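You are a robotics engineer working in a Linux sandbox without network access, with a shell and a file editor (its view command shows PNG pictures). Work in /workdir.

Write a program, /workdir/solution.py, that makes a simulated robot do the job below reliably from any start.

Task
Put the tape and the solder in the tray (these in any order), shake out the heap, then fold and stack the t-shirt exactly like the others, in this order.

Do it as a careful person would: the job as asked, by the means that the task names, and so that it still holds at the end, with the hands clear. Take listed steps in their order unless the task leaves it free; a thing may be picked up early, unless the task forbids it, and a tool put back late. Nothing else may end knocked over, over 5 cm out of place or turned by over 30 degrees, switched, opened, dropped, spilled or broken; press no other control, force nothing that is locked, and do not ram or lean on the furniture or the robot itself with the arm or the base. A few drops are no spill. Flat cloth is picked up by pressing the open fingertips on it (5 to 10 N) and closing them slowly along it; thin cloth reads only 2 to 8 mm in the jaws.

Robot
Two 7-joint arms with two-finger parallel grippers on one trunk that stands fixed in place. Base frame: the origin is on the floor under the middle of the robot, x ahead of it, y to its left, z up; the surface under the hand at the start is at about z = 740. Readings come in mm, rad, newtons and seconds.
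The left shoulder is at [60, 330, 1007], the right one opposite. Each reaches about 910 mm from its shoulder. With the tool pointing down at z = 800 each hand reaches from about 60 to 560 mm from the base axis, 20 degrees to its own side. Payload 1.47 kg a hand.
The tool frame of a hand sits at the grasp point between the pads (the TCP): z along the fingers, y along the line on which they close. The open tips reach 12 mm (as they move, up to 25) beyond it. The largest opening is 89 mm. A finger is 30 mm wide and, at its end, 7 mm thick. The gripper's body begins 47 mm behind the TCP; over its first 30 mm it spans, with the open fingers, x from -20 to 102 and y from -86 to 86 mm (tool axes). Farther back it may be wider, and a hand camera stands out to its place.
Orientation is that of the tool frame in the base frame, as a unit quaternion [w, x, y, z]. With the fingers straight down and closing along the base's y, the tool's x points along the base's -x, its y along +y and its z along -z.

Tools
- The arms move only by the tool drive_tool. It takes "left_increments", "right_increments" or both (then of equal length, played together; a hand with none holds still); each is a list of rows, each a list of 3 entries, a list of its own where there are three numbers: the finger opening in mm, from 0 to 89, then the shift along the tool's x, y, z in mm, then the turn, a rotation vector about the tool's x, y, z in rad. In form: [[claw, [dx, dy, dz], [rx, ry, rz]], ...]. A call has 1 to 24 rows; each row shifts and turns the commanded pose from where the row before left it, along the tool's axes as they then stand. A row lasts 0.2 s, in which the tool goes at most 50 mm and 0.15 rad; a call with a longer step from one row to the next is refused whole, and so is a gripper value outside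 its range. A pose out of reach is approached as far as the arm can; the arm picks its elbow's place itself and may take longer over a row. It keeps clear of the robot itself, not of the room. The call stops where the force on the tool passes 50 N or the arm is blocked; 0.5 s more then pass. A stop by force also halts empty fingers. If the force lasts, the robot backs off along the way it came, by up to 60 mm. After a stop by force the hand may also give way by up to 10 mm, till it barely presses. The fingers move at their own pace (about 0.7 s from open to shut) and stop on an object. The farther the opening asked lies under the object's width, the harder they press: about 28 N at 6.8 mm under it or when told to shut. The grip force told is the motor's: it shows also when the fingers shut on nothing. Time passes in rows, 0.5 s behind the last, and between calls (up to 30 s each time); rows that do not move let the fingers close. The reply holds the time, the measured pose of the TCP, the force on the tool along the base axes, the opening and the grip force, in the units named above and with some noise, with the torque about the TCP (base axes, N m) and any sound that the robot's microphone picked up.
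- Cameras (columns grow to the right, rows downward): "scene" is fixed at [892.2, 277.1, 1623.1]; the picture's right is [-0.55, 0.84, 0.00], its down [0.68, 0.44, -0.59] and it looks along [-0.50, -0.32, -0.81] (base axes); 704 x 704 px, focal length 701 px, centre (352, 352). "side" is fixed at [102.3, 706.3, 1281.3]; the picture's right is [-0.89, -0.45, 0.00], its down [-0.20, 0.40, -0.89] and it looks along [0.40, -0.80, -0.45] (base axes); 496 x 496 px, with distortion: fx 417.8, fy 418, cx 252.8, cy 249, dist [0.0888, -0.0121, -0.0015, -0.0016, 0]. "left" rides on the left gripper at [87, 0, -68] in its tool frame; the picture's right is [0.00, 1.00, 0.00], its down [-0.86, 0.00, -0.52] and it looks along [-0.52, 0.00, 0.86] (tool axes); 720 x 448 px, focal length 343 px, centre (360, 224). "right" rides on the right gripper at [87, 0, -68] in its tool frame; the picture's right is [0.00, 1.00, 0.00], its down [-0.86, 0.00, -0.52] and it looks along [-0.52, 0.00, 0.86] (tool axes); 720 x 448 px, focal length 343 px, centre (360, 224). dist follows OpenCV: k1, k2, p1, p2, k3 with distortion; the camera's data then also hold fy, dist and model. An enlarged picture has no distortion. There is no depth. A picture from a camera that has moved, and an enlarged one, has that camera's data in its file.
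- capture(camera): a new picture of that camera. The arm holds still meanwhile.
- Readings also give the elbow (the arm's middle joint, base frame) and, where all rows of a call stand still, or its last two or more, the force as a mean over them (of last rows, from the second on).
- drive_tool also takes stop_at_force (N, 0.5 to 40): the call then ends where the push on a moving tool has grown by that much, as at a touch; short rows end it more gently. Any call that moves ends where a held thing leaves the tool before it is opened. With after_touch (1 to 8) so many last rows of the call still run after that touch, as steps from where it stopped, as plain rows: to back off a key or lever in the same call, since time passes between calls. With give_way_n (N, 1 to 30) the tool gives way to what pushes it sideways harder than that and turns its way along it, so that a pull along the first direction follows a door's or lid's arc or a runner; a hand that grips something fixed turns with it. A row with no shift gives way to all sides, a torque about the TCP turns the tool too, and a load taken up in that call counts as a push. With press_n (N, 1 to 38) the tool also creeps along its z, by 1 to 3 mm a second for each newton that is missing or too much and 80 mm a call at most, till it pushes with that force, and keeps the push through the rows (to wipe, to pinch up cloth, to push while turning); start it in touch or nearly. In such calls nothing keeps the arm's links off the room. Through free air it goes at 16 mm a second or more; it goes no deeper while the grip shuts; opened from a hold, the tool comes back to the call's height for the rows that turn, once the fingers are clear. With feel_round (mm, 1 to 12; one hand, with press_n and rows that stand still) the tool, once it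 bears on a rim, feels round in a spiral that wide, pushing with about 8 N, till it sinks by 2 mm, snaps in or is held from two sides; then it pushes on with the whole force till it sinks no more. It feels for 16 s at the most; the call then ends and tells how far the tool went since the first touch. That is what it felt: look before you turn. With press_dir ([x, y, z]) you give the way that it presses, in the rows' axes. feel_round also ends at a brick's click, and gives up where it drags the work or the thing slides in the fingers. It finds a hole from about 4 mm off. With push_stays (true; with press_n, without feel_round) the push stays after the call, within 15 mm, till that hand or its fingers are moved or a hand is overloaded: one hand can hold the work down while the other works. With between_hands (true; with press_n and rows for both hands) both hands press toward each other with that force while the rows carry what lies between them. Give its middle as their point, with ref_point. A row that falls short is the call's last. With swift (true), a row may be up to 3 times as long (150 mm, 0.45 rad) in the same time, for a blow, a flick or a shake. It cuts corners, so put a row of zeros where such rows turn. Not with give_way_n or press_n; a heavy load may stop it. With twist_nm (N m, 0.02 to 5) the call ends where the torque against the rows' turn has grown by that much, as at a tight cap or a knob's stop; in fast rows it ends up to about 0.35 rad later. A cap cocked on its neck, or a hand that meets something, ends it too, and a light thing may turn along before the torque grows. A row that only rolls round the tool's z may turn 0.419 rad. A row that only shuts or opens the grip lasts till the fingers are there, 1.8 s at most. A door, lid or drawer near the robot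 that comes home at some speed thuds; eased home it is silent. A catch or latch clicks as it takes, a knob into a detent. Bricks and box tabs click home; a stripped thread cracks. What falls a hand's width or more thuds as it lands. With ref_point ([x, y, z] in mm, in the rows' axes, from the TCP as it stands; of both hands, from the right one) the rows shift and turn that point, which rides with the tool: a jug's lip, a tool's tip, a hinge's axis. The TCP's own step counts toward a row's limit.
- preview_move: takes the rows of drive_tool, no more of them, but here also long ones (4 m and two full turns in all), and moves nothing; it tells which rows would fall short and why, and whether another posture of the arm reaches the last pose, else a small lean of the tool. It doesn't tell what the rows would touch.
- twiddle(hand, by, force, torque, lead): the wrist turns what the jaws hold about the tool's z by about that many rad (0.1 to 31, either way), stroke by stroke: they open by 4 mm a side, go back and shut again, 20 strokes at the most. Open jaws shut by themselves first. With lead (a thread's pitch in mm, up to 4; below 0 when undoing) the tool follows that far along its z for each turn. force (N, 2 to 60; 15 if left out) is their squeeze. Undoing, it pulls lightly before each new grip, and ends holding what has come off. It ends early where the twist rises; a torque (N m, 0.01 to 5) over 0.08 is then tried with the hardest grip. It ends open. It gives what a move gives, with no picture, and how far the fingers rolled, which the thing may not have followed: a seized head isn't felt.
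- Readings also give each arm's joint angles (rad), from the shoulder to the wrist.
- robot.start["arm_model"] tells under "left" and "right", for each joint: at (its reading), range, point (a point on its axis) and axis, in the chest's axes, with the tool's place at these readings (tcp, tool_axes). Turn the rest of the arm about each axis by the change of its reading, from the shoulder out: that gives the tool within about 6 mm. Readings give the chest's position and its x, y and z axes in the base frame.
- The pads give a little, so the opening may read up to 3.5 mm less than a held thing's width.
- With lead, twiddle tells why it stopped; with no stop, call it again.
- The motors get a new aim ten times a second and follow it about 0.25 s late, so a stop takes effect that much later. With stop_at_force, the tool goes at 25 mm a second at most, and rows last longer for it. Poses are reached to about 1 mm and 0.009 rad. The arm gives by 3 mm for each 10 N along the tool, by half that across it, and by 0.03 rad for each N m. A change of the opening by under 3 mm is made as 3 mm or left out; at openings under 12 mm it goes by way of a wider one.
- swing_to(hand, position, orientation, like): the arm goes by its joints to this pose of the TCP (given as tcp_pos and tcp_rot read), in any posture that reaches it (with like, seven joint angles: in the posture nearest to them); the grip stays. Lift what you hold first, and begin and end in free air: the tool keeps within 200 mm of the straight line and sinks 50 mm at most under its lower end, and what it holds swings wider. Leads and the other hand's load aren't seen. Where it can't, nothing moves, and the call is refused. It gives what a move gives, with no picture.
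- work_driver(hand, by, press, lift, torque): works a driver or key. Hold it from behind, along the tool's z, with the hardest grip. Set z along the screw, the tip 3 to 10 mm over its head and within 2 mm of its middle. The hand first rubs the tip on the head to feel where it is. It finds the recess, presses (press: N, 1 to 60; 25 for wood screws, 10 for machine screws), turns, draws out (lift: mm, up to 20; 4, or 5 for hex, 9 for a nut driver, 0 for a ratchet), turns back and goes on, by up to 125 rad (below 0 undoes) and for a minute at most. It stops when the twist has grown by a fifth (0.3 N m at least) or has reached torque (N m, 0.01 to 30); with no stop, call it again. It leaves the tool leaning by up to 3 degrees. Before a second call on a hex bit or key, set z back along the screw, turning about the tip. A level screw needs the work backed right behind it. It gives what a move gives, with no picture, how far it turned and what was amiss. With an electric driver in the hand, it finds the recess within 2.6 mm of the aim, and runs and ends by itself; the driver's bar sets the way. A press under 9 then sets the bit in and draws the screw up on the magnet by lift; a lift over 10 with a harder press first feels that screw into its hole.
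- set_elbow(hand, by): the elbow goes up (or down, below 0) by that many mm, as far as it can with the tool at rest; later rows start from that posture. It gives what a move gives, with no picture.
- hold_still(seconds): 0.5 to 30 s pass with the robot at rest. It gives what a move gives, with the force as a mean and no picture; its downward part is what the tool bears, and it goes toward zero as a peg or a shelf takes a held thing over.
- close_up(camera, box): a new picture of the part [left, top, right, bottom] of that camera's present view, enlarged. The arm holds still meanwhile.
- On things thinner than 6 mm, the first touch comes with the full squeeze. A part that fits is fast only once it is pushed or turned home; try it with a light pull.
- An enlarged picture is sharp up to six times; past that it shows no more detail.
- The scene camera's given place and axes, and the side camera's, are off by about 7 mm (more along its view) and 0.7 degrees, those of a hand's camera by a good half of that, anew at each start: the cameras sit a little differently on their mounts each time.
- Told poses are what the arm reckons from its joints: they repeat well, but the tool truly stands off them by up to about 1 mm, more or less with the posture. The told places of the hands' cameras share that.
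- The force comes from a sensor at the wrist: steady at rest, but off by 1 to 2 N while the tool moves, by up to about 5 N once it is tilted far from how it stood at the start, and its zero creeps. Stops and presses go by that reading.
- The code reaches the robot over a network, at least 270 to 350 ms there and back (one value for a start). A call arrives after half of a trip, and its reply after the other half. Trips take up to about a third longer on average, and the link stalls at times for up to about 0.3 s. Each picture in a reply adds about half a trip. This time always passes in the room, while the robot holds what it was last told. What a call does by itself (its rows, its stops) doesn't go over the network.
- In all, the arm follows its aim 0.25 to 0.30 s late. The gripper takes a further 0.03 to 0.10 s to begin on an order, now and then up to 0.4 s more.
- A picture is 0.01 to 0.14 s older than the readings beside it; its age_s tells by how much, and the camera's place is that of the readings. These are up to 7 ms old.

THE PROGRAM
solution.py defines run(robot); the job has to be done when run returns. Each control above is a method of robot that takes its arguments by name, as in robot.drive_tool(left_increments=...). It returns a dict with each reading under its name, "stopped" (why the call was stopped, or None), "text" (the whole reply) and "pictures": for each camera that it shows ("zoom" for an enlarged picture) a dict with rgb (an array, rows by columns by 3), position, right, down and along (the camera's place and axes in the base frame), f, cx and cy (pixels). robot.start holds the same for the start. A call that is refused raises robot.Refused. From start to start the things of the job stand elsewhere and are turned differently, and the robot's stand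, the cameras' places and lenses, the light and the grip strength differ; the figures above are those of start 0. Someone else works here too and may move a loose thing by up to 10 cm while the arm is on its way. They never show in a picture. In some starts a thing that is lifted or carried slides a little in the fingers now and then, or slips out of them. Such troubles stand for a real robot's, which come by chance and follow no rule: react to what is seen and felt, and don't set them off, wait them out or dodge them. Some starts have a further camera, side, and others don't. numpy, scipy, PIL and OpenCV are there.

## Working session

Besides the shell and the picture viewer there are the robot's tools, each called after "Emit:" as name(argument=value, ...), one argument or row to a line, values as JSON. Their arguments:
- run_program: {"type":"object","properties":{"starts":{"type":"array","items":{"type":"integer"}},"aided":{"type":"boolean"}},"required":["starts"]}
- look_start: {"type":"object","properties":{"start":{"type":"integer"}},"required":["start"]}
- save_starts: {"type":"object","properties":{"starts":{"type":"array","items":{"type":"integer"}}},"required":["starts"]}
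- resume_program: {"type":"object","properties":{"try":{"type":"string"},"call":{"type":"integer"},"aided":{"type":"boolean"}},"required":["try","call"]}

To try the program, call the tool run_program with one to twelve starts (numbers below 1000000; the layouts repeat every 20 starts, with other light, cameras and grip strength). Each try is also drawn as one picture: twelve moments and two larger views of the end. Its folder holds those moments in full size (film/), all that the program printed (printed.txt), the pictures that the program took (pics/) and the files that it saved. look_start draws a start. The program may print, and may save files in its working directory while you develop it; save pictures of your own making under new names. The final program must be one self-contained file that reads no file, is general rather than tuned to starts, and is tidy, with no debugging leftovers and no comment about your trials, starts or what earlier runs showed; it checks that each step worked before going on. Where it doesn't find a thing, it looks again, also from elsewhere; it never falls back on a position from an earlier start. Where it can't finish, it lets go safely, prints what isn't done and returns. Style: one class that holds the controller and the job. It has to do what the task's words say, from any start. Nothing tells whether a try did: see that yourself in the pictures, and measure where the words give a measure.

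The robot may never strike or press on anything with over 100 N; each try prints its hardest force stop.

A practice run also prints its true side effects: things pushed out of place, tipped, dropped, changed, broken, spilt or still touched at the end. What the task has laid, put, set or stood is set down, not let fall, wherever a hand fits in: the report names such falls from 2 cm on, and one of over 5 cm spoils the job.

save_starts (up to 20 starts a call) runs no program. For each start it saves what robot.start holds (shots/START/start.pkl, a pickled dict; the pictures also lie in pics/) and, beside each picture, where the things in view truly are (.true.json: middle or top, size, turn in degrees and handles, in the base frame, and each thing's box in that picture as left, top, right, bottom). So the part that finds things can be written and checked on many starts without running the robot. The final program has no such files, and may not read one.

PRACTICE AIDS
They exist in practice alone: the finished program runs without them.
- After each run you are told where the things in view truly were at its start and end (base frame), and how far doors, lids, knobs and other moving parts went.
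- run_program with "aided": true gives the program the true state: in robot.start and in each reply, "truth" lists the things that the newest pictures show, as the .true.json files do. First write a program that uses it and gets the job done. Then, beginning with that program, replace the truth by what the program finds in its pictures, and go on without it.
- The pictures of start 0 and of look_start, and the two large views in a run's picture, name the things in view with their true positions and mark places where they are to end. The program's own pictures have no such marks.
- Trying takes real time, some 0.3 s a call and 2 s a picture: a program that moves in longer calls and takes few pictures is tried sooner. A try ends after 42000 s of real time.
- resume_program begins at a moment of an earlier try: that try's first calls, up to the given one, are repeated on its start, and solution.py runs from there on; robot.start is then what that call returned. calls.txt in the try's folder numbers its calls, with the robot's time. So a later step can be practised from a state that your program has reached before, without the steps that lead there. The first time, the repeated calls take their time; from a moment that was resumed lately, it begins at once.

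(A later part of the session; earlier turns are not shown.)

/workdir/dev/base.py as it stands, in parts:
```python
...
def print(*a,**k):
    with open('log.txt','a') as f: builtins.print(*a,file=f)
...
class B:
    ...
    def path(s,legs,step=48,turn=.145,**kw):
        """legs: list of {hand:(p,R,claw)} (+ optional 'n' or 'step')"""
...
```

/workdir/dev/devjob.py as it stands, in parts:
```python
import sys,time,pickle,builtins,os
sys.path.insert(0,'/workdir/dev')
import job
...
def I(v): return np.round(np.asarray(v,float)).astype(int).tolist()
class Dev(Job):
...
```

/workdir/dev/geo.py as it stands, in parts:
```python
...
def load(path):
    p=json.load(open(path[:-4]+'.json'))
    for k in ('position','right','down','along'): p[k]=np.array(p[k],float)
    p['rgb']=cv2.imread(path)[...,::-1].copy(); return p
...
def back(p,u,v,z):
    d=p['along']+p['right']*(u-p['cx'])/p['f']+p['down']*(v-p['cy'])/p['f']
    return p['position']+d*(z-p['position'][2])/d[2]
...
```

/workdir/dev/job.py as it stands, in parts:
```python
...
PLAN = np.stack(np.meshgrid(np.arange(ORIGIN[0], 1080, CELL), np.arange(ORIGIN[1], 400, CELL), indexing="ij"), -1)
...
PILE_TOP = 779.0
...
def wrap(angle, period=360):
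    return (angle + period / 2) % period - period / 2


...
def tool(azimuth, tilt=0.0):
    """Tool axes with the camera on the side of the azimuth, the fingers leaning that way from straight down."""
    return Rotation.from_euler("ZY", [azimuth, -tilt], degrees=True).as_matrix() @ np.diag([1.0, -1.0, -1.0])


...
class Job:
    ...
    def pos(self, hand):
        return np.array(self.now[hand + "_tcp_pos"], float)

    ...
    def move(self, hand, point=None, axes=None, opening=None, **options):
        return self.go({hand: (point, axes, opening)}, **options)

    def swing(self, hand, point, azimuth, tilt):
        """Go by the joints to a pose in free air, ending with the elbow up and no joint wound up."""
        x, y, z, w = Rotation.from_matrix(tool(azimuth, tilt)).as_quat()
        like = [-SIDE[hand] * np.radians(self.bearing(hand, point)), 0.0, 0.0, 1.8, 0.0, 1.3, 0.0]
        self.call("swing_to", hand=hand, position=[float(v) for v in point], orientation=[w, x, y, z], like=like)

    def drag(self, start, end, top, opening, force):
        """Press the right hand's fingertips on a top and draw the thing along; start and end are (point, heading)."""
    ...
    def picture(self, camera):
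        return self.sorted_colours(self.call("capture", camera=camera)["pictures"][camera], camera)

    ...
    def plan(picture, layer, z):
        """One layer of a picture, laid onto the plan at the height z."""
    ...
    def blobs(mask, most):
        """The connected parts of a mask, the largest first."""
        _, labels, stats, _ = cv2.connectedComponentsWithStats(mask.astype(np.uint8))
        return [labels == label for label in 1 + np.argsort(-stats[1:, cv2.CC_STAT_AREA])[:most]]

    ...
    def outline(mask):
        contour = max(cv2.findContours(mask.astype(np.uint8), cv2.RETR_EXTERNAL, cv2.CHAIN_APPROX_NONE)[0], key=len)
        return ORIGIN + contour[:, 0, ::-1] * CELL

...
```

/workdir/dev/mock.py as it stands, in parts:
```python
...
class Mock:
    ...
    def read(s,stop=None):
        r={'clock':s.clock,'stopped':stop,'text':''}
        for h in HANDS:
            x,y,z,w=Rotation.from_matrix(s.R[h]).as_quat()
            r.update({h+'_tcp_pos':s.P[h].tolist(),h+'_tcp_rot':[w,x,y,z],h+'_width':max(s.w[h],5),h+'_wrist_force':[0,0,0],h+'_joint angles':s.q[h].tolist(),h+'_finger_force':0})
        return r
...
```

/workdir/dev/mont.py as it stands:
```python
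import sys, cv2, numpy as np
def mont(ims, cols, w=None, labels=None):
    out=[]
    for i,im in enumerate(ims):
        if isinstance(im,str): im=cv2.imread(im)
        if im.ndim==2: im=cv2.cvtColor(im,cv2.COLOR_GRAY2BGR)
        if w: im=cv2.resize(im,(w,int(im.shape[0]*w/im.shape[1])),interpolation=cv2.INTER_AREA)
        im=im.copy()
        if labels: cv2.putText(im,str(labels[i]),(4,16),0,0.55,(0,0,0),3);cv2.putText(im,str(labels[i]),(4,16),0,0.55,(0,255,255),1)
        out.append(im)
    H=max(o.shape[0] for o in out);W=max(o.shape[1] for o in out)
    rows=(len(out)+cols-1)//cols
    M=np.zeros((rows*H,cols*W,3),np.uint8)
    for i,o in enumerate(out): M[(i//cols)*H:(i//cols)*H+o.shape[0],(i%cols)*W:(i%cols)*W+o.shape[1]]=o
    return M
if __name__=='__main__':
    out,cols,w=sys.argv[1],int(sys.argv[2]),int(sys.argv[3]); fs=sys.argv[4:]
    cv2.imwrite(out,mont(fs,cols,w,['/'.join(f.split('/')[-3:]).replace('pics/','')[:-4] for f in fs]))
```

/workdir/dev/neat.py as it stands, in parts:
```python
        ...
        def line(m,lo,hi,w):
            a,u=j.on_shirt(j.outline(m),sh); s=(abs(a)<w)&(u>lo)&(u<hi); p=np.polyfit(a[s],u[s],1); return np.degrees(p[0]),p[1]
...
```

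```bash
cd /workdir; for d in runs/033_* runs/037_*; do grep -E '/stack [0-9]+ ' $d/log.txt | sed -e 's/^[0-9]* [a-z_]*\/stack //' -e 's/ r[0-9]*(+[0-9]*) c[0-9.]*//' -e 's/| r\(\[[^]]*\]\).*q\[[^]]*\]/\1/' | cut -c1-330 | sed "s|^|${d#runs/} |"; done | cut -c1-300
```

```text
033_start1 24  l[672,-259,1160] w7.1 F[1,1,-2] q[0.7,0.8,0.0,1.1,-0.1,-0.1,-0.6] [685,-492,1163] 
033_start1 24  l[340,-273,825] w7.1 F[2,0,4] q[1.1,0.8,0.1,1.2,-0.1,1.1,-0.3] [350,-509,826] 
033_start12 24  l[674,-266,1163] w7.0 F[0,-2,-2] q[0.7,0.8,-0.0,1.1,-0.3,-0.2,-0.4] [683,-502,1166] 
033_start12 24  l[338,-290,826] w7.0 F[1,-1,1] q[1.0,0.9,0.2,1.1,-0.2,1.1,-0.3] [350,-525,823] 
033_start19 24  l[674,-262,1148] w7.9 F[0,-2,-2] q[0.7,0.8,-0.0,1.1,-0.2,-0.1,-0.5] [678,-504,1155] 
033_start19 23  l[339,-274,827] w7.9 F[1,0,2] q[1.0,0.8,0.1,1.2,-0.1,1.1,-0.3] [346,-513,825] 
033_start2 24  l[677,-271,1145] w8.4 F[-3,-7,0] q[0.8,1.2,-0.3,0.8,0.0,-0.6,-0.6] [674,-496,1155] 
033_start2 24  l[400,-274,868] w7.7 F[0,0,0] q[0.7,0.9,0.6,1.2,-0.5,1.1,-0.3] [391,-493,873] 
033_start2 3  l[343,-267,826] w7.9 F[2,-1,3] q[0.8,0.9,0.5,1.3,-0.5,1.1,-0.2] [341,-496,824] 
033_start4 24  l[679,-256,1160] w7.6 F[-3,-7,-2] q[0.8,0.8,0.0,1.1,0.5,-0.1,-1.2] [681,-471,1165] 
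033_start4 24  l[346,-256,824] w7.6 F[2,-2,2] q[1.4,0.8,-0.3,1.3,0.3,1.0,-0.6] [345,-474,825] 
033_start6 24  l[666,-229,1159] w6.8 F[1,0,-1] q[0.9,0.7,-0.3,1.1,0.4,0.3,-1.0] [685,-474,1164] 
033_start6 24  l[334,-253,824] w6.4 F[1,-1,1] q[1.3,0.8,-0.3,1.4,0.2,1.0,-0.5] [350,-500,824] 
033_start7 24  l[661,-249,1150] w7.6 F[0,0,-1] q[0.8,0.7,0.0,1.1,-0.0,0.2,-0.7] [683,-486,1156] 
033_start7 23  l[327,-281,826] w7.6 F[1,0,2] q[1.1,0.8,0.0,1.2,-0.0,1.1,-0.3] [350,-520,825] 
033_start8 24  l[680,-260,1163] w7.6 F[4,-3,0] q[0.7,0.8,0.0,1.1,-0.0,-0.2,-0.8] [674,-502,1167] 
033_start8 24  l[342,-256,825] w7.2 F[1,-1,1] q[1.1,0.8,-0.0,1.3,0.0,1.0,-0.5] [337,-500,824] 
037_start1 24  l[663,-244,1152] w7.8 F[1,-1,-2] q[0.6,0.7,0.2,1.1,-0.3,0.3,-0.6] [676,-479,1155] 
037_start1 23  l[328,-263,823] w7.1 F[1,0,2] q[1.0,0.8,0.3,1.3,-0.2,1.0,-0.2] [343,-497,824] 
037_start1 24  l[666,-262,1150] w6.8 F[0,0,-1] q[0.7,0.8,0.1,1.1,-0.2,0.0,-0.5] [679,-523,1152] 
037_start1 23  l[329,-284,825] w6.8 F[1,0,0] q[1.0,0.9,0.2,1.2,-0.2,1.1,-0.3] [344,-543,825] 
037_start10 24  l[677,-287,1159] w6.8 F[0,-1,-1] q[0.9,1.1,-0.3,0.8,-0.1,-0.4,-0.4] [672,-520,1165] 
037_start10 24  l[646,-283,1113] w6.8 F[0,0,-1] q[0.9,1.4,-2.2,0.5,-0.6,-0.7,2.0] [638,-519,1111] ['left hand out of reach, approached as far as the arm can: row 8 (row 8: the arm is stretched; short by 4.0 mm and 0.052 rad)']
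037_start10 24  l[670,-253,1149] w6.8 F[0,-1,-1] q[0.8,0.7,-0.1,1.1,0.2,0.1,-1.0] [677,-491,1154] 
037_start10 23  l[335,-262,825] w6.8 F[1,-1,2] q[1.2,0.8,-0.2,1.3,0.1,1.0,-0.5] [341,-501,822] 
037_start11 24  l[667,-248,1151] w8.1 F[0,-1,-2] q[1.1,0.8,-0.4,1.1,0.8,0.2,-1.2] [679,-475,1154] 
037_start11 23  l[335,-265,825] w8.1 F[2,-1,1] q[1.5,0.9,-0.6,1.3,0.5,1.1,-0.6] [346,-493,826] 
037_start13 24  l[681,-279,1165] w8.1 F[0,-2,0] q[0.8,1.1,-0.2,0.8,-0.1,-0.4,-0.6] [665,-516,1167] 
037_start13 24  l[648,-276,1110] w8.1 F[0,-1,-1] q[0.9,1.3,-2.2,0.4,-0.7,-0.7,1.9] [630,-518,1110] ['left hand out of reach, approached as far as the arm can: row 8 (row 8: the arm is stretched; short by 3.0 mm and 0.052 rad)']
037_start15 24  l[679,-259,1150] w7.5 F[0,-2,-1] q[0.8,0.8,0.0,1.1,0.1,-0.1,-1.0] [670,-486,1153] 
037_start15 23  l[347,-245,826] w7.5 F[1,0,2] q[1.2,0.7,-0.1,1.4,0.0,1.0,-0.6] [337,-469,824] 
037_start17 24  l[658,-234,1154] w7.6 F[0,-1,-1] q[0.6,0.7,0.2,1.1,-0.2,0.3,-0.5] [683,-458,1156] 
037_start17 23  l[328,-275,825] w7.6 F[1,0,2] q[1.0,0.8,0.3,1.3,-0.2,1.1,-0.2] [351,-498,825] 
037_start18 24  l[662,-252,1150] w7.6 F[1,-2,0] q[0.6,0.7,0.2,1.1,-0.3,0.2,-0.5] [684,-488,1152] ['stops so far: 1, the hardest at 58 N']
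037_start18 23  l[332,-281,826] w7.6 F[2,-1,2] q[1.0,0.9,0.3,1.2,-0.2,1.1,-0.2] [351,-518,825] ['stops so far: 1, the hardest at 58 N']
037_start19 24  l[662,-267,1148] w7.2 F[0,-1,-1] q[0.7,0.8,0.1,1.1,-0.3,-0.0,-0.4] [674,-504,1157] 
037_start19 23  l[332,-279,825] w7.2 F[1,-1,1] q[1.0,0.8,0.2,1.2,-0.2,1.1,-0.2] [339,-518,825] 
037_start19 24  l[663,-255,1152] w7.6 F[0,-1,-1] q[0.8,0.7,-0.0,1.1,0.1,0.1,-0.8] [679,-497,1158] 
037_start19 23  l[330,-280,826] w7.6 F[2,-1,2] q[1.2,0.8,-0.0,1.3,0.0,1.1,-0.3] [345,-522,825] 
037_start4 24  l[678,-270,1162] w8.1 F[-4,-8,-2] q[0.7,1.0,0.3,0.9,0.1,-0.5,-1.2] [669,-503,1164] 
037_start4 24  l[648,-267,1112] w7.6 F[-4,-8,-3] q[0.5,1.2,1.3,0.7,1.1,-0.6,-3.1] [635,-504,1108] ['left hand out of reach, approached as far as the arm can: row 8 (row 8: joint 7 at its end (1 is at the shoulder); short by 3.0 mm and 0.052 rad)']
037_start4 24  l[669,-254,1150] w8.4 F[-3,-8,-2] q[0.8,0.7,-0.0,1.1,0.0,0.1,-0.8] [676,-484,1155] 
037_start4 23  l[335,-269,826] w8.4 F[2,-1,2] q[1.2,0.8,-0.0,1.3,0.0,1.0,-0.4] [344,-501,824] 
037_start5 24  l[682,-270,1165] w7.7 F[-2,-1,1] q[0.8,1.0,-0.2,0.9,-0.1,-0.5,-0.6] [667,-512,1165] 
037_start5 24  l[426,-261,880] w7.1 F[0,0,0] q[0.7,0.9,0.6,1.2,-0.5,1.1,-0.4] [401,-496,884] 
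037_start5 4  l[348,-248,825] w7.1 F[2,0,1] q[0.7,0.8,0.6,1.4,-0.5,1.1,-0.3] [330,-490,825] 
037_start6 24  l[669,-242,1152] w8.0 F[1,-1,-2] q[0.7,0.7,0.1,1.1,-0.2,0.2,-0.6] [681,-487,1155] 
037_start6 23  l[335,-260,825] w8.0 F[1,0,1] q[1.0,0.8,0.2,1.4,-0.2,1.0,-0.3] [348,-507,826] 
037_start9 24  l[673,-252,1161] w7.6 F[0,-2,-1] q[0.8,0.7,-0.0,1.1,0.2,-0.0,-1.0] [675,-502,1164] 
037_start9 24  l[339,-251,825] w7.3 F[2,-1,1] q[1.2,0.7,-0.1,1.4,0.1,1.0,-0.5] [339,-503,825] 
037_start9 24  l[664,-215,1151] w7.6 F[0,-1,-1] q[0.8,0.6,-0.1,1.1,0.2,0.4,-0.9] [676,-451,1156] 
037_start9 23  l[331,-228,826] w7.6 F[2,-1,1] q[1.2,0.7,-0.1,1.5,0.1,1.0,-0.5] [342,-466,823] 
```

```bash
cd /workdir; ls dev; python3 - <<'E'
import pickle,json,numpy as np
s=pickle.load(open('shots/0/start.pkl','rb'))
print(json.dumps(s['arm_model']['left'],default=lambda o:np.asarray(o).tolist()))
import glob
for k in (0,1,19):
    t=json.load(open(glob.glob(f'shots/{k}/pics/*scene.true.json')[0]))
    t=t if isinstance(t,list) else t.get('things',t)
    print([x for x in t if 'folded' in x['name']])
E
```

```text
__pycache__
allmasks.pkl
arms.py
base.py
brief.sh
col.py
data.pkl
dataset.py
devjob.py
evalfit.py
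final_view.py
geo.py
job.py
job_v1.py
job_v2.py
job_v3.py
job_v4.py
job_v5.py
job_v6.py
job_v7.py
kin.py
last.sh
masks.py
mock.py
mont.py
neat.pkl
neat.py
over.py
overall.py
overall2.py
policy.py
ready.py
sees.py
show.py
sol_full.py
sol_stow.py
stages.py
{"at": [1.09205, -0.45501, -0.41033, 2.01725, -0.17418, 1.54374, -2.41815], "range": [[-3.05433, 3.05433], [-2.02458, 2.05949], [-3.05433, 3.05433], [-0.05236, 3.15905], [-3.05433, 3.05433], [-1.65806, 3.10669], [-3.05433, 3.05433]], "point": [[60.0, 330.0, 0.0], [60.0, 330.0, 0.0], [0.7, 444.3, 263.2], [39.2, 415.5, 284.4], [306.2, 197.7, 352.3], [306.2, 197.7, 352.3], [363.2, 147.1, 255.5]], "axis": [[0.0, 0.0, -1.0], [0.8876, 0.4606, 0.0], [0.2024, -0.39, -0.8983], [0.6488, 0.7405, -0.1753], [-0.7491, 0.662, 0.0244], [0.6622, 0.7493, -0.0021], [-0.0006, 0.0034, 1.0]], "slides": [false, false, false, false, false, false, false], "tcp": [363.3, 146.6, 105.7], "tool_axes": [[-1.0, 0.0002, -0.0006], [0.0002, 1.0, -0.0034], [0.0006, -0.0034, -1.0]]}
[]
[]
[]
```

```bash
cd /workdir; for v in 1 3 5; do echo "--- v$v"; awk '/def fetch_pile/,/def return_pile/' dev/job_v$v.py | head -30; done; grep -h "^   pile \[" runs/033_*/log.txt runs/037_*/log.txt | awk -F'[][, ]+' '$4>-480 {print $3,$4,$5,$6,$7}' | tr '\n' ';'; echo; for d in runs/035_* runs/033_* ; do grep -m1 "^   pile \[" $d/log.txt; done | sort -u | cut -c1-90; cat dev/kin.py | head -60
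```

```text
--- v1
--- v3
    def fetch_pile(self, goal):
        """Draw the pile along under the pressed fingertips, until it is seen near the goal."""
        for _ in range(4):
            centre, angle, size = self.find_pile()
            self.pile_home = self.pile_home or (centre, angle)
            if norm(centre - goal) < 30:
                return
            end, end_angle = goal + (goal - centre) / norm(goal - centre) * 20, np.clip(angle, -2, 6)
            self.move("right", at(centre, PILE_TOP + 30), tool(angle), 89)
            self.move("right", at(centre, PILE_TOP), step=8, stop_at_force=4)
            low = self.pos("right")[2] - 3
            self.go({"right": (at(centre, low), None, None)}, {"right": (at(end, low), tool(end_angle), None)},
                    step=25, press_n=10)
            self.move("right", self.pos("right") + [0, 0, 60])
            self.pile = (goal, end_angle, size)
        raise Trouble("the pile could not be brought within reach of both hands")

    def return_pile(self):
--- v5
    def fetch_pile(self, goal):
        """Draw the pile along under the pressed fingertips, until it is seen near the goal."""
        for _ in range(4):
            centre, angle, size = self.find_pile()
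            self.pile_home = self.pile_home or (centre, angle)
            if norm(centre - goal) < 30:
                return
            end, end_angle = goal + (goal - centre) / norm(goal - centre) * 20, np.clip(angle, -2, 6)
            self.move("right", at(centre, PILE_TOP + 30), tool(angle), 89)
            self.move("right", at(centre, PILE_TOP), step=8, stop_at_force=4)
            low = self.pos("right")[2] - 3
            self.go({"right": (at(centre, low), None, None)}, {"right": (at(end, low), tool(end_angle), None)},
                    step=25, press_n=10)
            self.move("right", self.pos("right") + [0, 0, 60])
            self.pile = (goal, end_angle, size)
        raise Trouble("the pile could not be brought within reach of both hands")

    def return_pile(self):
485 -385 3.0 356 281;477 -388 4.5 367 325;484 -398 3.2 361 284;497 -407 1.5 380 312;483 -389 1.8 354 279;487 -387 2.4 376 316;481 -382 -0.4 359 282;489 -384 0.0 366 296;485 -365 0.0 362 286;496 -361 0.0 384 298;481 -367 4.2 356 281;491 -373 0.0 370 318;478 -387 5.6 358 281;482 -382 4.7 388 306;481 -379 -1.1 357 282;480 -388 -2.6 378 315;488 -411 1.7 363 343;478 -371 3.5 365 346;477 -371 3.3 355 336;480 -404 3.5 357 281;480 -402 2.7 347 273;483 -398 -1.4 358 282;483 -397 -1.4 349 273;481 -377 1.5 358 281;481 -378 1.7 347 274;482 -371 3.2 353 279;479 -373 1.9 355 285;480 -387 -3.7 354 279;484 -362 -2.5 358 281;478 -361 -1.7 357 289;481 -370 6.2 353 279;492 -380 7.0 362 301;484 -385 5.1 362 283;474 -388 5.1 370 299;477 -394 2.3 356 279;477 -393 2.4 345 271;479 -390 3.7 355 279;480 -389 3.3 345 272;483 -376 -2.9 362 287;483 -375 -3.4 351 278;481 -377 2.5 360 286;479 -379 3.7 368 308;482 -379 -4.0 355 280;481 -385 -5.3 363 312;484 -374 3.1 358 281;482 -380 2.3 372 298;482 -377 0.0 360 282;481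 -377 0.0 350 274;479 -341 2.5 360 284;481 -340 3.2 373 299;
   pile [501, -671] 1.1 [362, 286] [([500, -671, 769], None)]
   pile [505, -729] 3.2 [358, 282] [([505, -729, 769], None)]
   pile [505, -729] 3.4 [357, 283] [([505, -729, 769], None)]
   pile [521, -696] 6.4 [357, 282] [([522, -691, 769], None)]
   pile [521, -697] 6.4 [357, 282] [([522, -691, 769], None)]
   pile [526, -669] 0.0 [356, 282] [([525, -668, 769], None)]
   pile [533, -702] -3.7 [355, 281] [([536, -704, 769], None)]
   pile [534, -727] 2.2 [355, 281] []
   pile [535, -727] 2.3 [354, 281] [([537, -726, 769], None)]
   pile [536, -671] 13.8 [356, 282] [([537, -670, 769], None)]
   pile [536, -673] 0.0 [360, 282] [([536, -669, 769], None)]
   pile [541, -684] 2.3 [357, 281] [([544, -685, 769], None)]
   pile [542, -684] 1.9 [356, 282] [([544, -685, 769], None)]
   pile [546, -693] 6.2 [358, 283] [([551, -691, 769], None)]
   pile [546, -694] 6.4 [358, 282] [([551, -691, 769], None)]
   pile [546, -714] 2.8 [361, 286] [([543, -713, 769], None)]
   pile [547, -713] 2.6 [361, 285] [([543, -713, 769], None)]
   pile [548, -667] 0.0 [356, 282] [([547, -666, 769], None)]
   pile [549, -668] -0.4 [359, 282] [([547, -666, 769], None)]
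   pile [556, -692] -6.8 [355, 280] [([560, -689, 769], None)]
   pile [561, -674] 3.2 [359, 284] []
   pile [567, -678] -5.2 [356, 281] [([571, -675, 769], None)]
import numpy as np, pickle
from scipy.spatial.transform import Rotation as Rot
def frame(yaw=0., tilt=0., toward=0.):
    R0=np.diag([-1.,1.,-1.]); a=np.radians(toward)
    return Rot.from_rotvec(np.radians(tilt)*np.array([np.sin(a),-np.cos(a),0])).as_matrix()@Rot.from_euler('z',yaw,degrees=True).as_matrix()@R0
def rod(a,t):
    K=np.array([[0,-a[2],a[1]],[a[2],0,-a[0]],[-a[1],a[0],0]]); return np.eye(3)+np.sin(t)*K+(1-np.cos(t))*K@K
class Arm:
    def __init__(s,st,h):
        m=st['arm_model'][h]; c=np.array(st['chest position'])
        s.q0=np.array(m['at']); s.lim=np.array(m['range']); s.pt=np.array(m['point'])+c; s.ax=np.array(m['axis']); s.ax/=np.linalg.norm(s.ax,axis=1)[:,None]
        s.tcp=np.array(m['tcp'])+c; s.R=Rot.from_matrix(np.array(m['tool_axes']).T).as_matrix()
    def fk(s,q):
        R=np.eye(3); t=np.zeros(3); P=[];A=[]
        for i in range(7):
            P.append(R@s.pt[i]+t); A.append(R@s.ax[i])
            Q=rod(s.ax[i],q[i]-s.q0[i]); t=t+R@(s.pt[i]-Q@s.pt[i]); R=R@Q
        return R@s.tcp+t,R@s.R,np.array(P),np.array(A)
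    def ik(s,p,R,q=None,it=60):
        q=(s.q0 if q is None else q).copy(); mid=s.lim.mean(1); half=(s.lim[:,1]-s.lim[:,0])/2
        for k in range(it):
            x,Q,P,A=s.fk(q); e=np.r_[(p-x)/300,Rot.from_matrix(R@Q.T).as_rotvec()]
            if np.linalg.norm(e)<1e-3: break
            J=np.vstack([np.cross(A,x-P).T/300,A.T]); n=np.linalg.norm(e); e=e*min(1,.3/n)
            w=np.ones(7)
            for _ in range(3):
                Jw=J*w; dq=w*(Jw.T@np.linalg.solve(Jw@Jw.T+1e-3*np.eye(6),e))
                bad=((q+dq>s.lim[:,1]-.02)&(dq>0))|((q+dq<s.lim[:,0]+.02)&(dq<0))
                if not (bad&(w>0)).any(): break
                w[bad]=0
            q=np.clip(q+dq,s.lim[:,0]+.02,s.lim[:,1]-.02)
        x,Q,P,A=s.fk(q)
        return q,np.linalg.norm(p-x)+300*np.linalg.norm(Rot.from_matrix(R@Q.T).as_rotvec())
st=pickle.load(open('/workdir/shots/0/start.pkl','rb'))
ARM={h:Arm(st,h) for h in ('left','right')}
if __name__=='__main__':
    a=ARM['right']; print(a.fk(np.array([0.019, 0.508, -1.042, 1.211, 0.436, 1.653, -3.021]))[:2])
    print(a.fk(np.array([2.244, -1.091, -1.098, 0.82, -1.468, 2.492, -3.056]))[0])
    for h in ARM:
        a=ARM[h]; print(h); x,Q,P,A=a.fk(np.zeros(7)); print(np.round(P),np.round(A,2),x,np.round(Q,2))
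```

```bash
cd /workdir; cat > solution.py <<'E'
import sys; sys.path.insert(0,'/workdir/dev')
from devjob import *
def run(robot):
    j=Dev(robot); j.swing("left", [480, 300, 1080], 0, 25); j.swing("right", [450, -200, 1100], 20, 25)
    def look():
        j.move('right',[500,-680,1230],tool(0,32),89,step=90,swift=True)
        m=j.plan(j.picture('right'),'cloth',769)>.5; m[:,PLAN[0,:,1]>-470]=False
        b=ndimage.binary_fill_holes(j.blobs(ndimage.binary_opening(m,iterations=3),1)[0])
        c,s,a=cv2.minAreaRect(j.outline(b).astype(np.float32)); t=[x for x in j.truth if 'folded' in x['name'] and 'centre' in x]
        return np.array(c),wrap(a,90),max(s),min(s),t
    c,a,L,W,t=look(); print('start',I(c),round(L),round(W),t)
    for F in (25,15,10,5,3):
        res=[]
        for x in (650,520):
            s=np.array(t[0]['centre'][:2]) if t else c
            j.drag((s,a),(np.array([x,-670]),a),PILE_TOP,82,F); f=[l for l in open('log.txt').read().split('\n') if ' F[' in l][-2].split(' F')[1].split(' ')[0]
            c,a,L,W,t=look(); res.append((f,round(L),round(W),[I(q['centre']) for q in t]))
        print(F,str(res).replace(' ',''))
E
```

```text
(no output)
```

Emit:
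run_program(
  starts=[1,4,5,6,9,10,13,19],
  aided=true,
)

```text
start 1: the program ran to its end; ended at 127 s after 64 calls; force stops 0; side effects: shirt pile was pushed out of place; shirt pile was pushed out of place; picture: runs/038_start1/film.png
truly, at the start (base frame, mm): tape middle [370.0, -86.0, 749.0], turned -104.0 degrees; tray top [475.0, 119.0, 744.0], turned -115.0 degrees; solder middle [386.0, -460.0, 752.0], turned 97.0 degrees; red t-shirt middle [641.0, -240.0, 793.0], its own corners (two of the hem, then the upper outer ends) [[736.0, -268.0, 742.0], [687.0, -249.0, 741.0], [739.0, -159.0, 753.0], [719.0, -193.0, 744.0]], the middle of its top edge [617.0, -242.0, 833.0], 12% lying open; tray middle [475.0, 119.0, 753.0], turned -115.0 degrees
truly, at the end (base frame, mm): tape middle [370.0, -86.0, 749.0], turned -104.0 degrees; tray top [475.0, 119.0, 744.0], turned -115.0 degrees; solder middle [386.0, -460.0, 752.0], turned 97.0 degrees; red t-shirt middle [641.0, -240.0, 793.0], its own corners (two of the hem, then the upper outer ends) [[736.0, -268.0, 742.0], [687.0, -249.0, 741.0], [739.0, -159.0, 753.0], [719.0, -193.0, 744.0]], the middle of its top edge [617.0, -242.0, 833.0], 12% lying open; tray middle [475.0, 119.0, 753.0], turned -115.0 degrees
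start [541, -685] 357 281 []
25 [('[-7,-1,21]',354,279,[]),('[9,-1,23]',357,281,[])]
15 [('[-6,0,13]',354,280,[]),('[3,-1,15]',469,280,[])]
10 [('[-4,0,9]',465,278,[]),('[6,-1,8]',470,281,[])]
5 [('[-2,0,4]',466,280,[]),('[3,0,4]',470,280,[])]
3 [('[-2,1,3]',465,280,[]),('[2,0,3]',468,280,[])]

start 4: the program ran to its end; ended at 128 s after 64 calls; force stops 0; side effects: none; picture: runs/038_start4/film.png
truly, at the start (base frame, mm): tape middle [354.0, -44.0, 749.0], turned -87.0 degrees; tray top [465.0, 98.0, 744.0], turned -80.0 degrees; solder middle [350.0, -426.0, 752.0], turned 119.0 degrees; red t-shirt middle [646.0, -241.0, 779.0], its own corners (two of the hem, then the upper outer ends) [[774.0, -246.0, 742.0], [634.0, -275.0, 741.0], [749.0, -133.0, 742.0], [731.0, -308.0, 741.0]], the middle of its top edge [512.0, -209.0, 744.0], 13% lying open; tray middle [465.0, 98.0, 753.0], turned -80.0 degrees
truly, at the end (base frame, mm): tape middle [354.0, -44.0, 749.0], turned -87.0 degrees; tray top [465.0, 98.0, 744.0], turned -80.0 degrees; solder middle [350.0, -426.0, 752.0], turned 119.0 degrees; red t-shirt middle [646.0, -241.0, 779.0], its own corners (two of the hem, then the upper outer ends) [[774.0, -246.0, 742.0], [634.0, -275.0, 741.0], [749.0, -133.0, 742.0], [731.0, -308.0, 741.0]], the middle of its top edge [512.0, -209.0, 744.0], 13% lying open; tray middle [465.0, 98.0, 753.0], turned -80.0 degrees
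start [500, -672] 361 285 []
25 [('[-9,1,23]',360,286,[]),('[13,-1,24]',360,284,[])]
15 [('[-6,1,13]',358,286,[]),('[9,-2,15]',360,282,[])]
10 [('[-5,0,9]',360,286,[]),('[5,0,10]',360,286,[])]
5 [('[-4,1,5]',361,287,[]),('[3,0,5]',360,286,[])]
3 [('[-2,-1,3]',362,286,[]),('[3,0,4]',362,285,[])]

start 5: the program ran to its end; ended at 133 s after 64 calls; force stops 0; side effects: shirt pile was pushed out of place; picture: runs/038_start5/film.png
truly, at the start (base frame, mm): tape middle [345.0, -86.0, 749.0], turned -66.0 degrees; tray top [458.0, 103.0, 744.0], turned -74.0 degrees; solder middle [369.0, -415.0, 752.0], turned 102.0 degrees; red t-shirt middle [651.0, -219.0, 793.0], its own corners (two of the hem, then the upper outer ends) [[556.0, -192.0, 742.0], [605.0, -210.0, 741.0], [553.0, -300.0, 753.0], [573.0, -267.0, 744.0]], the middle of its top edge [675.0, -217.0, 833.0], 12% lying open; tray middle [458.0, 103.0, 753.0], turned -74.0 degrees
truly, at the end (base frame, mm): tape middle [345.0, -86.0, 749.0], turned -66.0 degrees; tray top [458.0, 103.0, 744.0], turned -74.0 degrees; solder middle [369.0, -415.0, 752.0], turned 102.0 degrees; red t-shirt middle [651.0, -219.0, 793.0], its own corners (two of the hem, then the upper outer ends) [[556.0, -192.0, 742.0], [605.0, -210.0, 741.0], [553.0, -300.0, 753.0], [573.0, -267.0, 744.0]], the middle of its top edge [675.0, -217.0, 833.0], 12% lying open; tray middle [458.0, 103.0, 753.0], turned -74.0 degrees
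start [567, -678] 355 282 []
25 [('[-10,0,22]',353,280,[]),('[11,-1,23]',355,281,[])]
15 [('[-7,0,14]',355,282,[]),('[8,-1,16]',356,281,[])]
10 [('[-5,0,10]',432,280,[]),('[5,-1,8]',431,280,[])]
5 [('[-4,1,5]',438,278,[]),('[4,-1,4]',402,280,[])]
3 [('[-2,0,4]',407,281,[]),('[2,0,3]',403,282,[])]

start 6: the program ran to its end; ended at 126 s after 64 calls; force stops 0; side effects: none; picture: runs/038_start6/film.png
truly, at the start (base frame, mm): tape middle [348.0, -52.0, 749.0], turned -59.0 degrees; tray top [418.0, 139.0, 744.0], turned -67.0 degrees; solder middle [367.0, -414.0, 752.0], turned 96.0 degrees; red t-shirt middle [646.0, -219.0, 779.0], its own corners (two of the hem, then the upper outer ends) [[518.0, -214.0, 742.0], [658.0, -184.0, 741.0], [543.0, -326.0, 742.0], [561.0, -151.0, 741.0]], the middle of its top edge [781.0, -251.0, 744.0], 13% lying open; tray middle [418.0, 139.0, 753.0], turned -67.0 degrees
truly, at the end (base frame, mm): tape middle [348.0, -52.0, 749.0], turned -59.0 degrees; tray top [418.0, 139.0, 744.0], turned -67.0 degrees; solder middle [367.0, -414.0, 752.0], turned 96.0 degrees; red t-shirt middle [646.0, -219.0, 779.0], its own corners (two of the hem, then the upper outer ends) [[518.0, -214.0, 742.0], [658.0, -184.0, 741.0], [543.0, -326.0, 742.0], [561.0, -151.0, 741.0]], the middle of its top edge [781.0, -251.0, 744.0], 13% lying open; tray middle [418.0, 139.0, 753.0], turned -67.0 degrees
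start [536, -671] 356 281 []
25 [('[-12,1,23]',355,280,[]),('[11,0,22]',360,281,[])]
15 [('[-7,1,14]',355,280,[]),('[8,-1,13]',357,281,[])]
10 [('[-6,0,8]',355,279,[]),('[6,-1,8]',358,281,[])]
5 [('[-3,0,5]',355,280,[]),('[3,0,4]',366,281,[])]
3 [('[-2,0,3]',362,280,[]),('[2,0,3]',363,280,[])]

start 9: the program ran to its end; ended at 126 s after 64 calls; force stops 0; side effects: shirt pile was pushed out of place; shirt pile was pushed out of place; picture: runs/038_start9/film.png
truly, at the start (base frame, mm): tape middle [337.0, -50.0, 749.0], turned -81.0 degrees; tray top [459.0, 87.0, 744.0], turned -75.0 degrees; solder middle [388.0, -409.0, 752.0], turned 103.0 degrees; red t-shirt middle [646.0, -219.0, 779.0], its own corners (two of the hem, then the upper outer ends) [[518.0, -214.0, 742.0], [658.0, -184.0, 741.0], [543.0, -326.0, 742.0], [561.0, -151.0, 741.0]], the middle of its top edge [781.0, -251.0, 744.0], 13% lying open; tray middle [459.0, 87.0, 753.0], turned -75.0 degrees
truly, at the end (base frame, mm): tape middle [337.0, -50.0, 749.0], turned -81.0 degrees; tray top [459.0, 87.0, 744.0], turned -75.0 degrees; solder middle [388.0, -409.0, 752.0], turned 103.0 degrees; red t-shirt middle [646.0, -219.0, 779.0], its own corners (two of the hem, then the upper outer ends) [[518.0, -214.0, 742.0], [658.0, -184.0, 741.0], [543.0, -326.0, 742.0], [561.0, -151.0, 741.0]], the middle of its top edge [781.0, -251.0, 744.0], 13% lying open; tray middle [459.0, 87.0, 753.0], turned -75.0 degrees
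start [536, -673] 360 284 []
25 [('[-10,0,23]',356,284,[]),('[4,-1,23]',456,286,[])]
15 [('[-5,0,11]',454,286,[]),('[8,-1,14]',460,285,[])]
10 [('[-5,0,9]',455,284,[]),('[6,-1,8]',460,287,[])]
5 [('[-4,1,6]',451,285,[]),('[1,0,6]',540,286,[])]
3 [('[-3,1,4]',542,288,[]),('[3,0,3]',542,288,[])]

start 10: the program ran to its end; ended at 131 s after 64 calls; force stops 0; side effects: shirt pile was pushed out of place; picture: runs/038_start10/film.png
truly, at the start (base frame, mm): tape middle [380.0, -84.0, 749.0], turned -94.0 degrees; tray top [399.0, 81.0, 744.0], turned -108.0 degrees; solder middle [353.0, -474.0, 752.0], turned 111.0 degrees; red t-shirt middle [646.0, -219.0, 779.0], its own corners (two of the hem, then the upper outer ends) [[518.0, -214.0, 742.0], [658.0, -184.0, 741.0], [543.0, -326.0, 742.0], [561.0, -151.0, 741.0]], the middle of its top edge [781.0, -251.0, 744.0], 13% lying open; tray middle [399.0, 81.0, 753.0], turned -108.0 degrees
truly, at the end (base frame, mm): tape middle [380.0, -84.0, 749.0], turned -94.0 degrees; tray top [399.0, 81.0, 744.0], turned -108.0 degrees; solder middle [353.0, -474.0, 752.0], turned 111.0 degrees; red t-shirt middle [646.0, -219.0, 779.0], its own corners (two of the hem, then the upper outer ends) [[518.0, -214.0, 742.0], [658.0, -184.0, 741.0], [543.0, -326.0, 742.0], [561.0, -151.0, 741.0]], the middle of its top edge [781.0, -251.0, 744.0], 13% lying open; tray middle [399.0, 81.0, 753.0], turned -108.0 degrees
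start [506, -710] 358 282 []
25 [('[-1,2,24]',494,306,[]),('[8,-1,19]',493,306,[])]
15 [('[-6,1,13]',494,306,[]),('[9,-1,15]',479,307,[])]
10 [('[-5,1,9]',489,306,[]),('[6,-1,9]',487,307,[])]
5 [('[-3,1,3]',490,307,[]),('[5,0,6]',480,310,[])]
3 [('[-3,1,4]',483,307,[]),('[3,0,3]',482,309,[])]

start 13: the program ran to its end; ended at 133 s after 64 calls; force stops 0; side effects: none; picture: runs/038_start13/film.png
truly, at the start (base frame, mm): tape middle [366.0, -41.0, 749.0], turned -96.0 degrees; tray top [431.0, 117.0, 744.0], turned -73.0 degrees; solder middle [403.0, -467.0, 752.0], turned 117.0 degrees; red t-shirt middle [641.0, -240.0, 793.0], its own corners (two of the hem, then the upper outer ends) [[736.0, -268.0, 742.0], [687.0, -249.0, 741.0], [739.0, -159.0, 753.0], [719.0, -193.0, 744.0]], the middle of its top edge [617.0, -242.0, 833.0], 12% lying open; tray middle [431.0, 117.0, 753.0], turned -73.0 degrees
truly, at the end (base frame, mm): tape middle [366.0, -41.0, 749.0], turned -96.0 degrees; tray top [431.0, 117.0, 744.0], turned -73.0 degrees; solder middle [403.0, -467.0, 752.0], turned 117.0 degrees; red t-shirt middle [641.0, -240.0, 793.0], its own corners (two of the hem, then the upper outer ends) [[736.0, -268.0, 742.0], [687.0, -249.0, 741.0], [739.0, -159.0, 753.0], [719.0, -193.0, 744.0]], the middle of its top edge [617.0, -242.0, 833.0], 12% lying open; tray middle [431.0, 117.0, 753.0], turned -73.0 degrees
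start [555, -693] 353 280 []
25 [('[-10,-2,21]',353,280,[]),('[11,0,25]',353,280,[])]
15 [('[-6,0,14]',353,279,[]),('[9,-2,14]',354,279,[])]
10 [('[-3,0,9]',352,280,[]),('[6,-1,9]',354,280,[])]
5 [('[-4,0,6]',352,280,[]),('[2,0,6]',354,280,[])]
3 [('[-2,0,4]',352,280,[]),('[2,0,3]',354,279,[])]

start 19: the program ran to its end; ended at 129 s after 64 calls; force stops 0; side effects: shirt pile was pushed out of place; shirt pile was pushed out of place; picture: runs/038_start19/film.png
truly, at the start (base frame, mm): tape middle [365.0, -100.0, 749.0], turned -71.0 degrees; tray top [437.0, 100.0, 744.0], turned -79.0 degrees; solder middle [356.0, -467.0, 752.0], turned 112.0 degrees; red t-shirt middle [651.0, -219.0, 793.0], its own corners (two of the hem, then the upper outer ends) [[556.0, -192.0, 742.0], [605.0, -210.0, 741.0], [553.0, -300.0, 753.0], [573.0, -267.0, 744.0]], the middle of its top edge [675.0, -217.0, 833.0], 12% lying open; tray middle [437.0, 100.0, 753.0], turned -79.0 degrees
truly, at the end (base frame, mm): tape middle [365.0, -100.0, 749.0], turned -71.0 degrees; tray top [437.0, 100.0, 744.0], turned -79.0 degrees; solder middle [356.0, -467.0, 752.0], turned 112.0 degrees; red t-shirt middle [651.0, -219.0, 793.0], its own corners (two of the hem, then the upper outer ends) [[556.0, -192.0, 742.0], [605.0, -210.0, 741.0], [553.0, -300.0, 753.0], [573.0, -267.0, 744.0]], the middle of its top edge [675.0, -217.0, 833.0], 12% lying open; tray middle [437.0, 100.0, 753.0], turned -79.0 degrees
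start [534, -727] 355 280 []
25 [('[-6,-5,21]',355,278,[]),('[12,-2,22]',354,278,[])]
15 [('[-7,0,14]',355,279,[]),('[8,0,16]',354,279,[])]
10 [('[-6,1,9]',410,279,[]),('[5,0,8]',407,278,[])]
5 [('[-3,1,4]',411,279,[]),('[3,1,5]',408,279,[])]
3 [('[-2,0,3]',410,280,[]),('[3,0,4]',408,279,[])]
```

```bash
cd /workdir; python3 dev/mont.py /tmp/m.png 3 640 $(ls runs/038_start19/pics/*_right.png | sed -n 2p) runs/038_start19/pics/000_scene.png runs/035_start17/pics/142_right.png; python3 - <<'E'
import sys; sys.path.insert(0,'/workdir/dev')
import geo,numpy as np
p=geo.load('/workdir/runs/035_start17/pics/142_right.png')
for uv in ((330,271),(245,290)): print(geo.back(p,*uv,0))
p=geo.load('/workdir/runs/035_start17/pics/140_right.png')
for uv in ((527,268),(534,300)): print(geo.back(p,*uv,0))
print(geo.back(p,719,203,740),geo.back(p,674,0,740))
E
```

```text
[  27.58449685 -917.62475874    0.        ]
[-282.92048058 -908.21112291    0.        ]
[  10.54255274 -938.1329512     0.        ]
[-110.51237949 -929.7130614     0.        ]
[ 294.78863456 -914.35468692  740.        ] [ 564.58839037 -917.23735957  740.        ]
```

View /tmp/m.png

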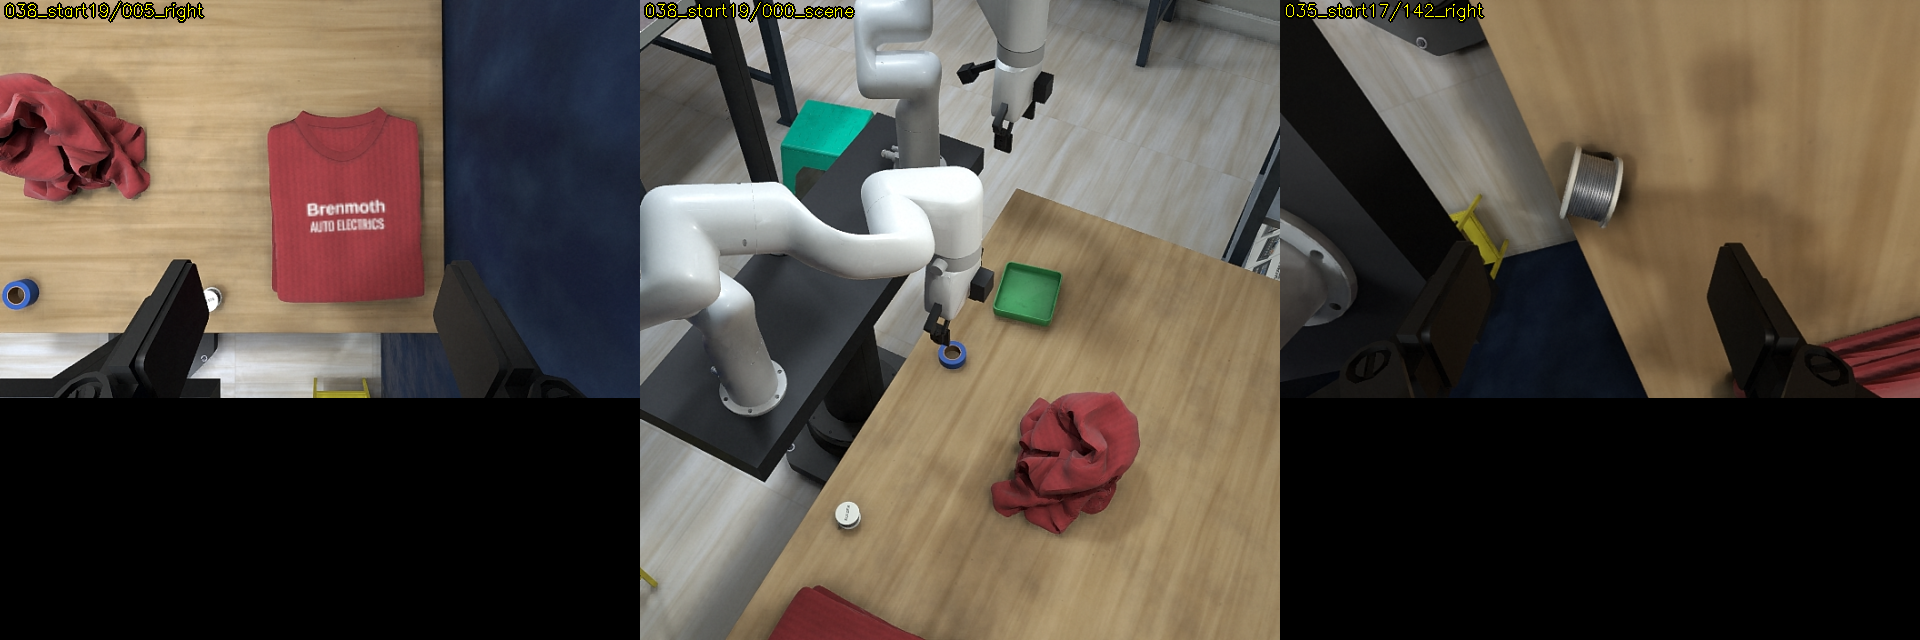

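```bash
cd /workdir; cat > solution.py <<'E'
import sys; sys.path.insert(0,'/workdir/dev')
from devjob import *
def run(robot):
    j=Dev(robot); j.swing("left", [480, 330, 1080], 0, 25); j.swing("right", [450, -330, 950], 0, 0)
    # left camera looks horizontally along -y
    j.move('left',[450,250,1030],tool(-90,121),89)
    ims=[]
    for az,op in ((0,60),(90,60),(90,0),(180,60)):
        j.move('right',[450,-250,900],tool(az),op); j.move('right')
        p=j.picture('left'); im=cv2.resize(p['rgb'][...,::-1],None,fx=3,fy=3,interpolation=cv2.INTER_CUBIC); T=j.pos('right')
        def px(P):
            d=P-np.array(p['position']); z=d@np.array(p['along']); return (int(3*(p['f']*(d@np.array(p['right']))/z+p['cx'])),int(3*(p['f']*(d@np.array(p['down']))/z+p['cy'])))
        for x in range(-100,101,50): cv2.line(im,px(T+[x,0,-50]),px(T+[x,0,400]),(0,255,255),1)
        for z in range(-50,401,50): cv2.line(im,px(T+[-100,0,z]),px(T+[100,0,z]),(0,255,255) if z else (0,0,255),1)
        ims.append(im[:,700:1460])
    cv2.imwrite('grip.png',np.hstack(ims))
E
```

```text
(no output)
```

Emit:
run_program(
  starts=[19],
  aided=true,
)

```text
start 19: the program ran to its end; ended at 27 s after 15 calls; force stops 0; side effects: none; picture: runs/039_start19/film.png
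truly, at the start (base frame, mm): tape middle [365.0, -100.0, 749.0], turned -71.0 degrees; tray top [437.0, 100.0, 744.0], turned -79.0 degrees; solder middle [356.0, -467.0, 752.0], turned 112.0 degrees; red t-shirt middle [651.0, -219.0, 793.0], its own corners (two of the hem, then the upper outer ends) [[556.0, -192.0, 742.0], [605.0, -210.0, 741.0], [553.0, -300.0, 753.0], [573.0, -267.0, 744.0]], the middle of its top edge [675.0, -217.0, 833.0], 12% lying open; tray middle [437.0, 100.0, 753.0], turned -79.0 degrees
truly, at the end (base frame, mm): tape middle [365.0, -100.0, 749.0], turned -71.0 degrees; tray top [437.0, 100.0, 744.0], turned -79.0 degrees; solder middle [356.0, -467.0, 752.0], turned 112.0 degrees; red t-shirt middle [651.0, -219.0, 793.0], its own corners (two of the hem, then the upper outer ends) [[556.0, -192.0, 742.0], [605.0, -210.0, 741.0], [553.0, -300.0, 753.0], [573.0, -267.0, 744.0]], the middle of its top edge [675.0, -217.0, 833.0], 12% lying open; tray middle [437.0, 100.0, 753.0], turned -79.0 degrees
```

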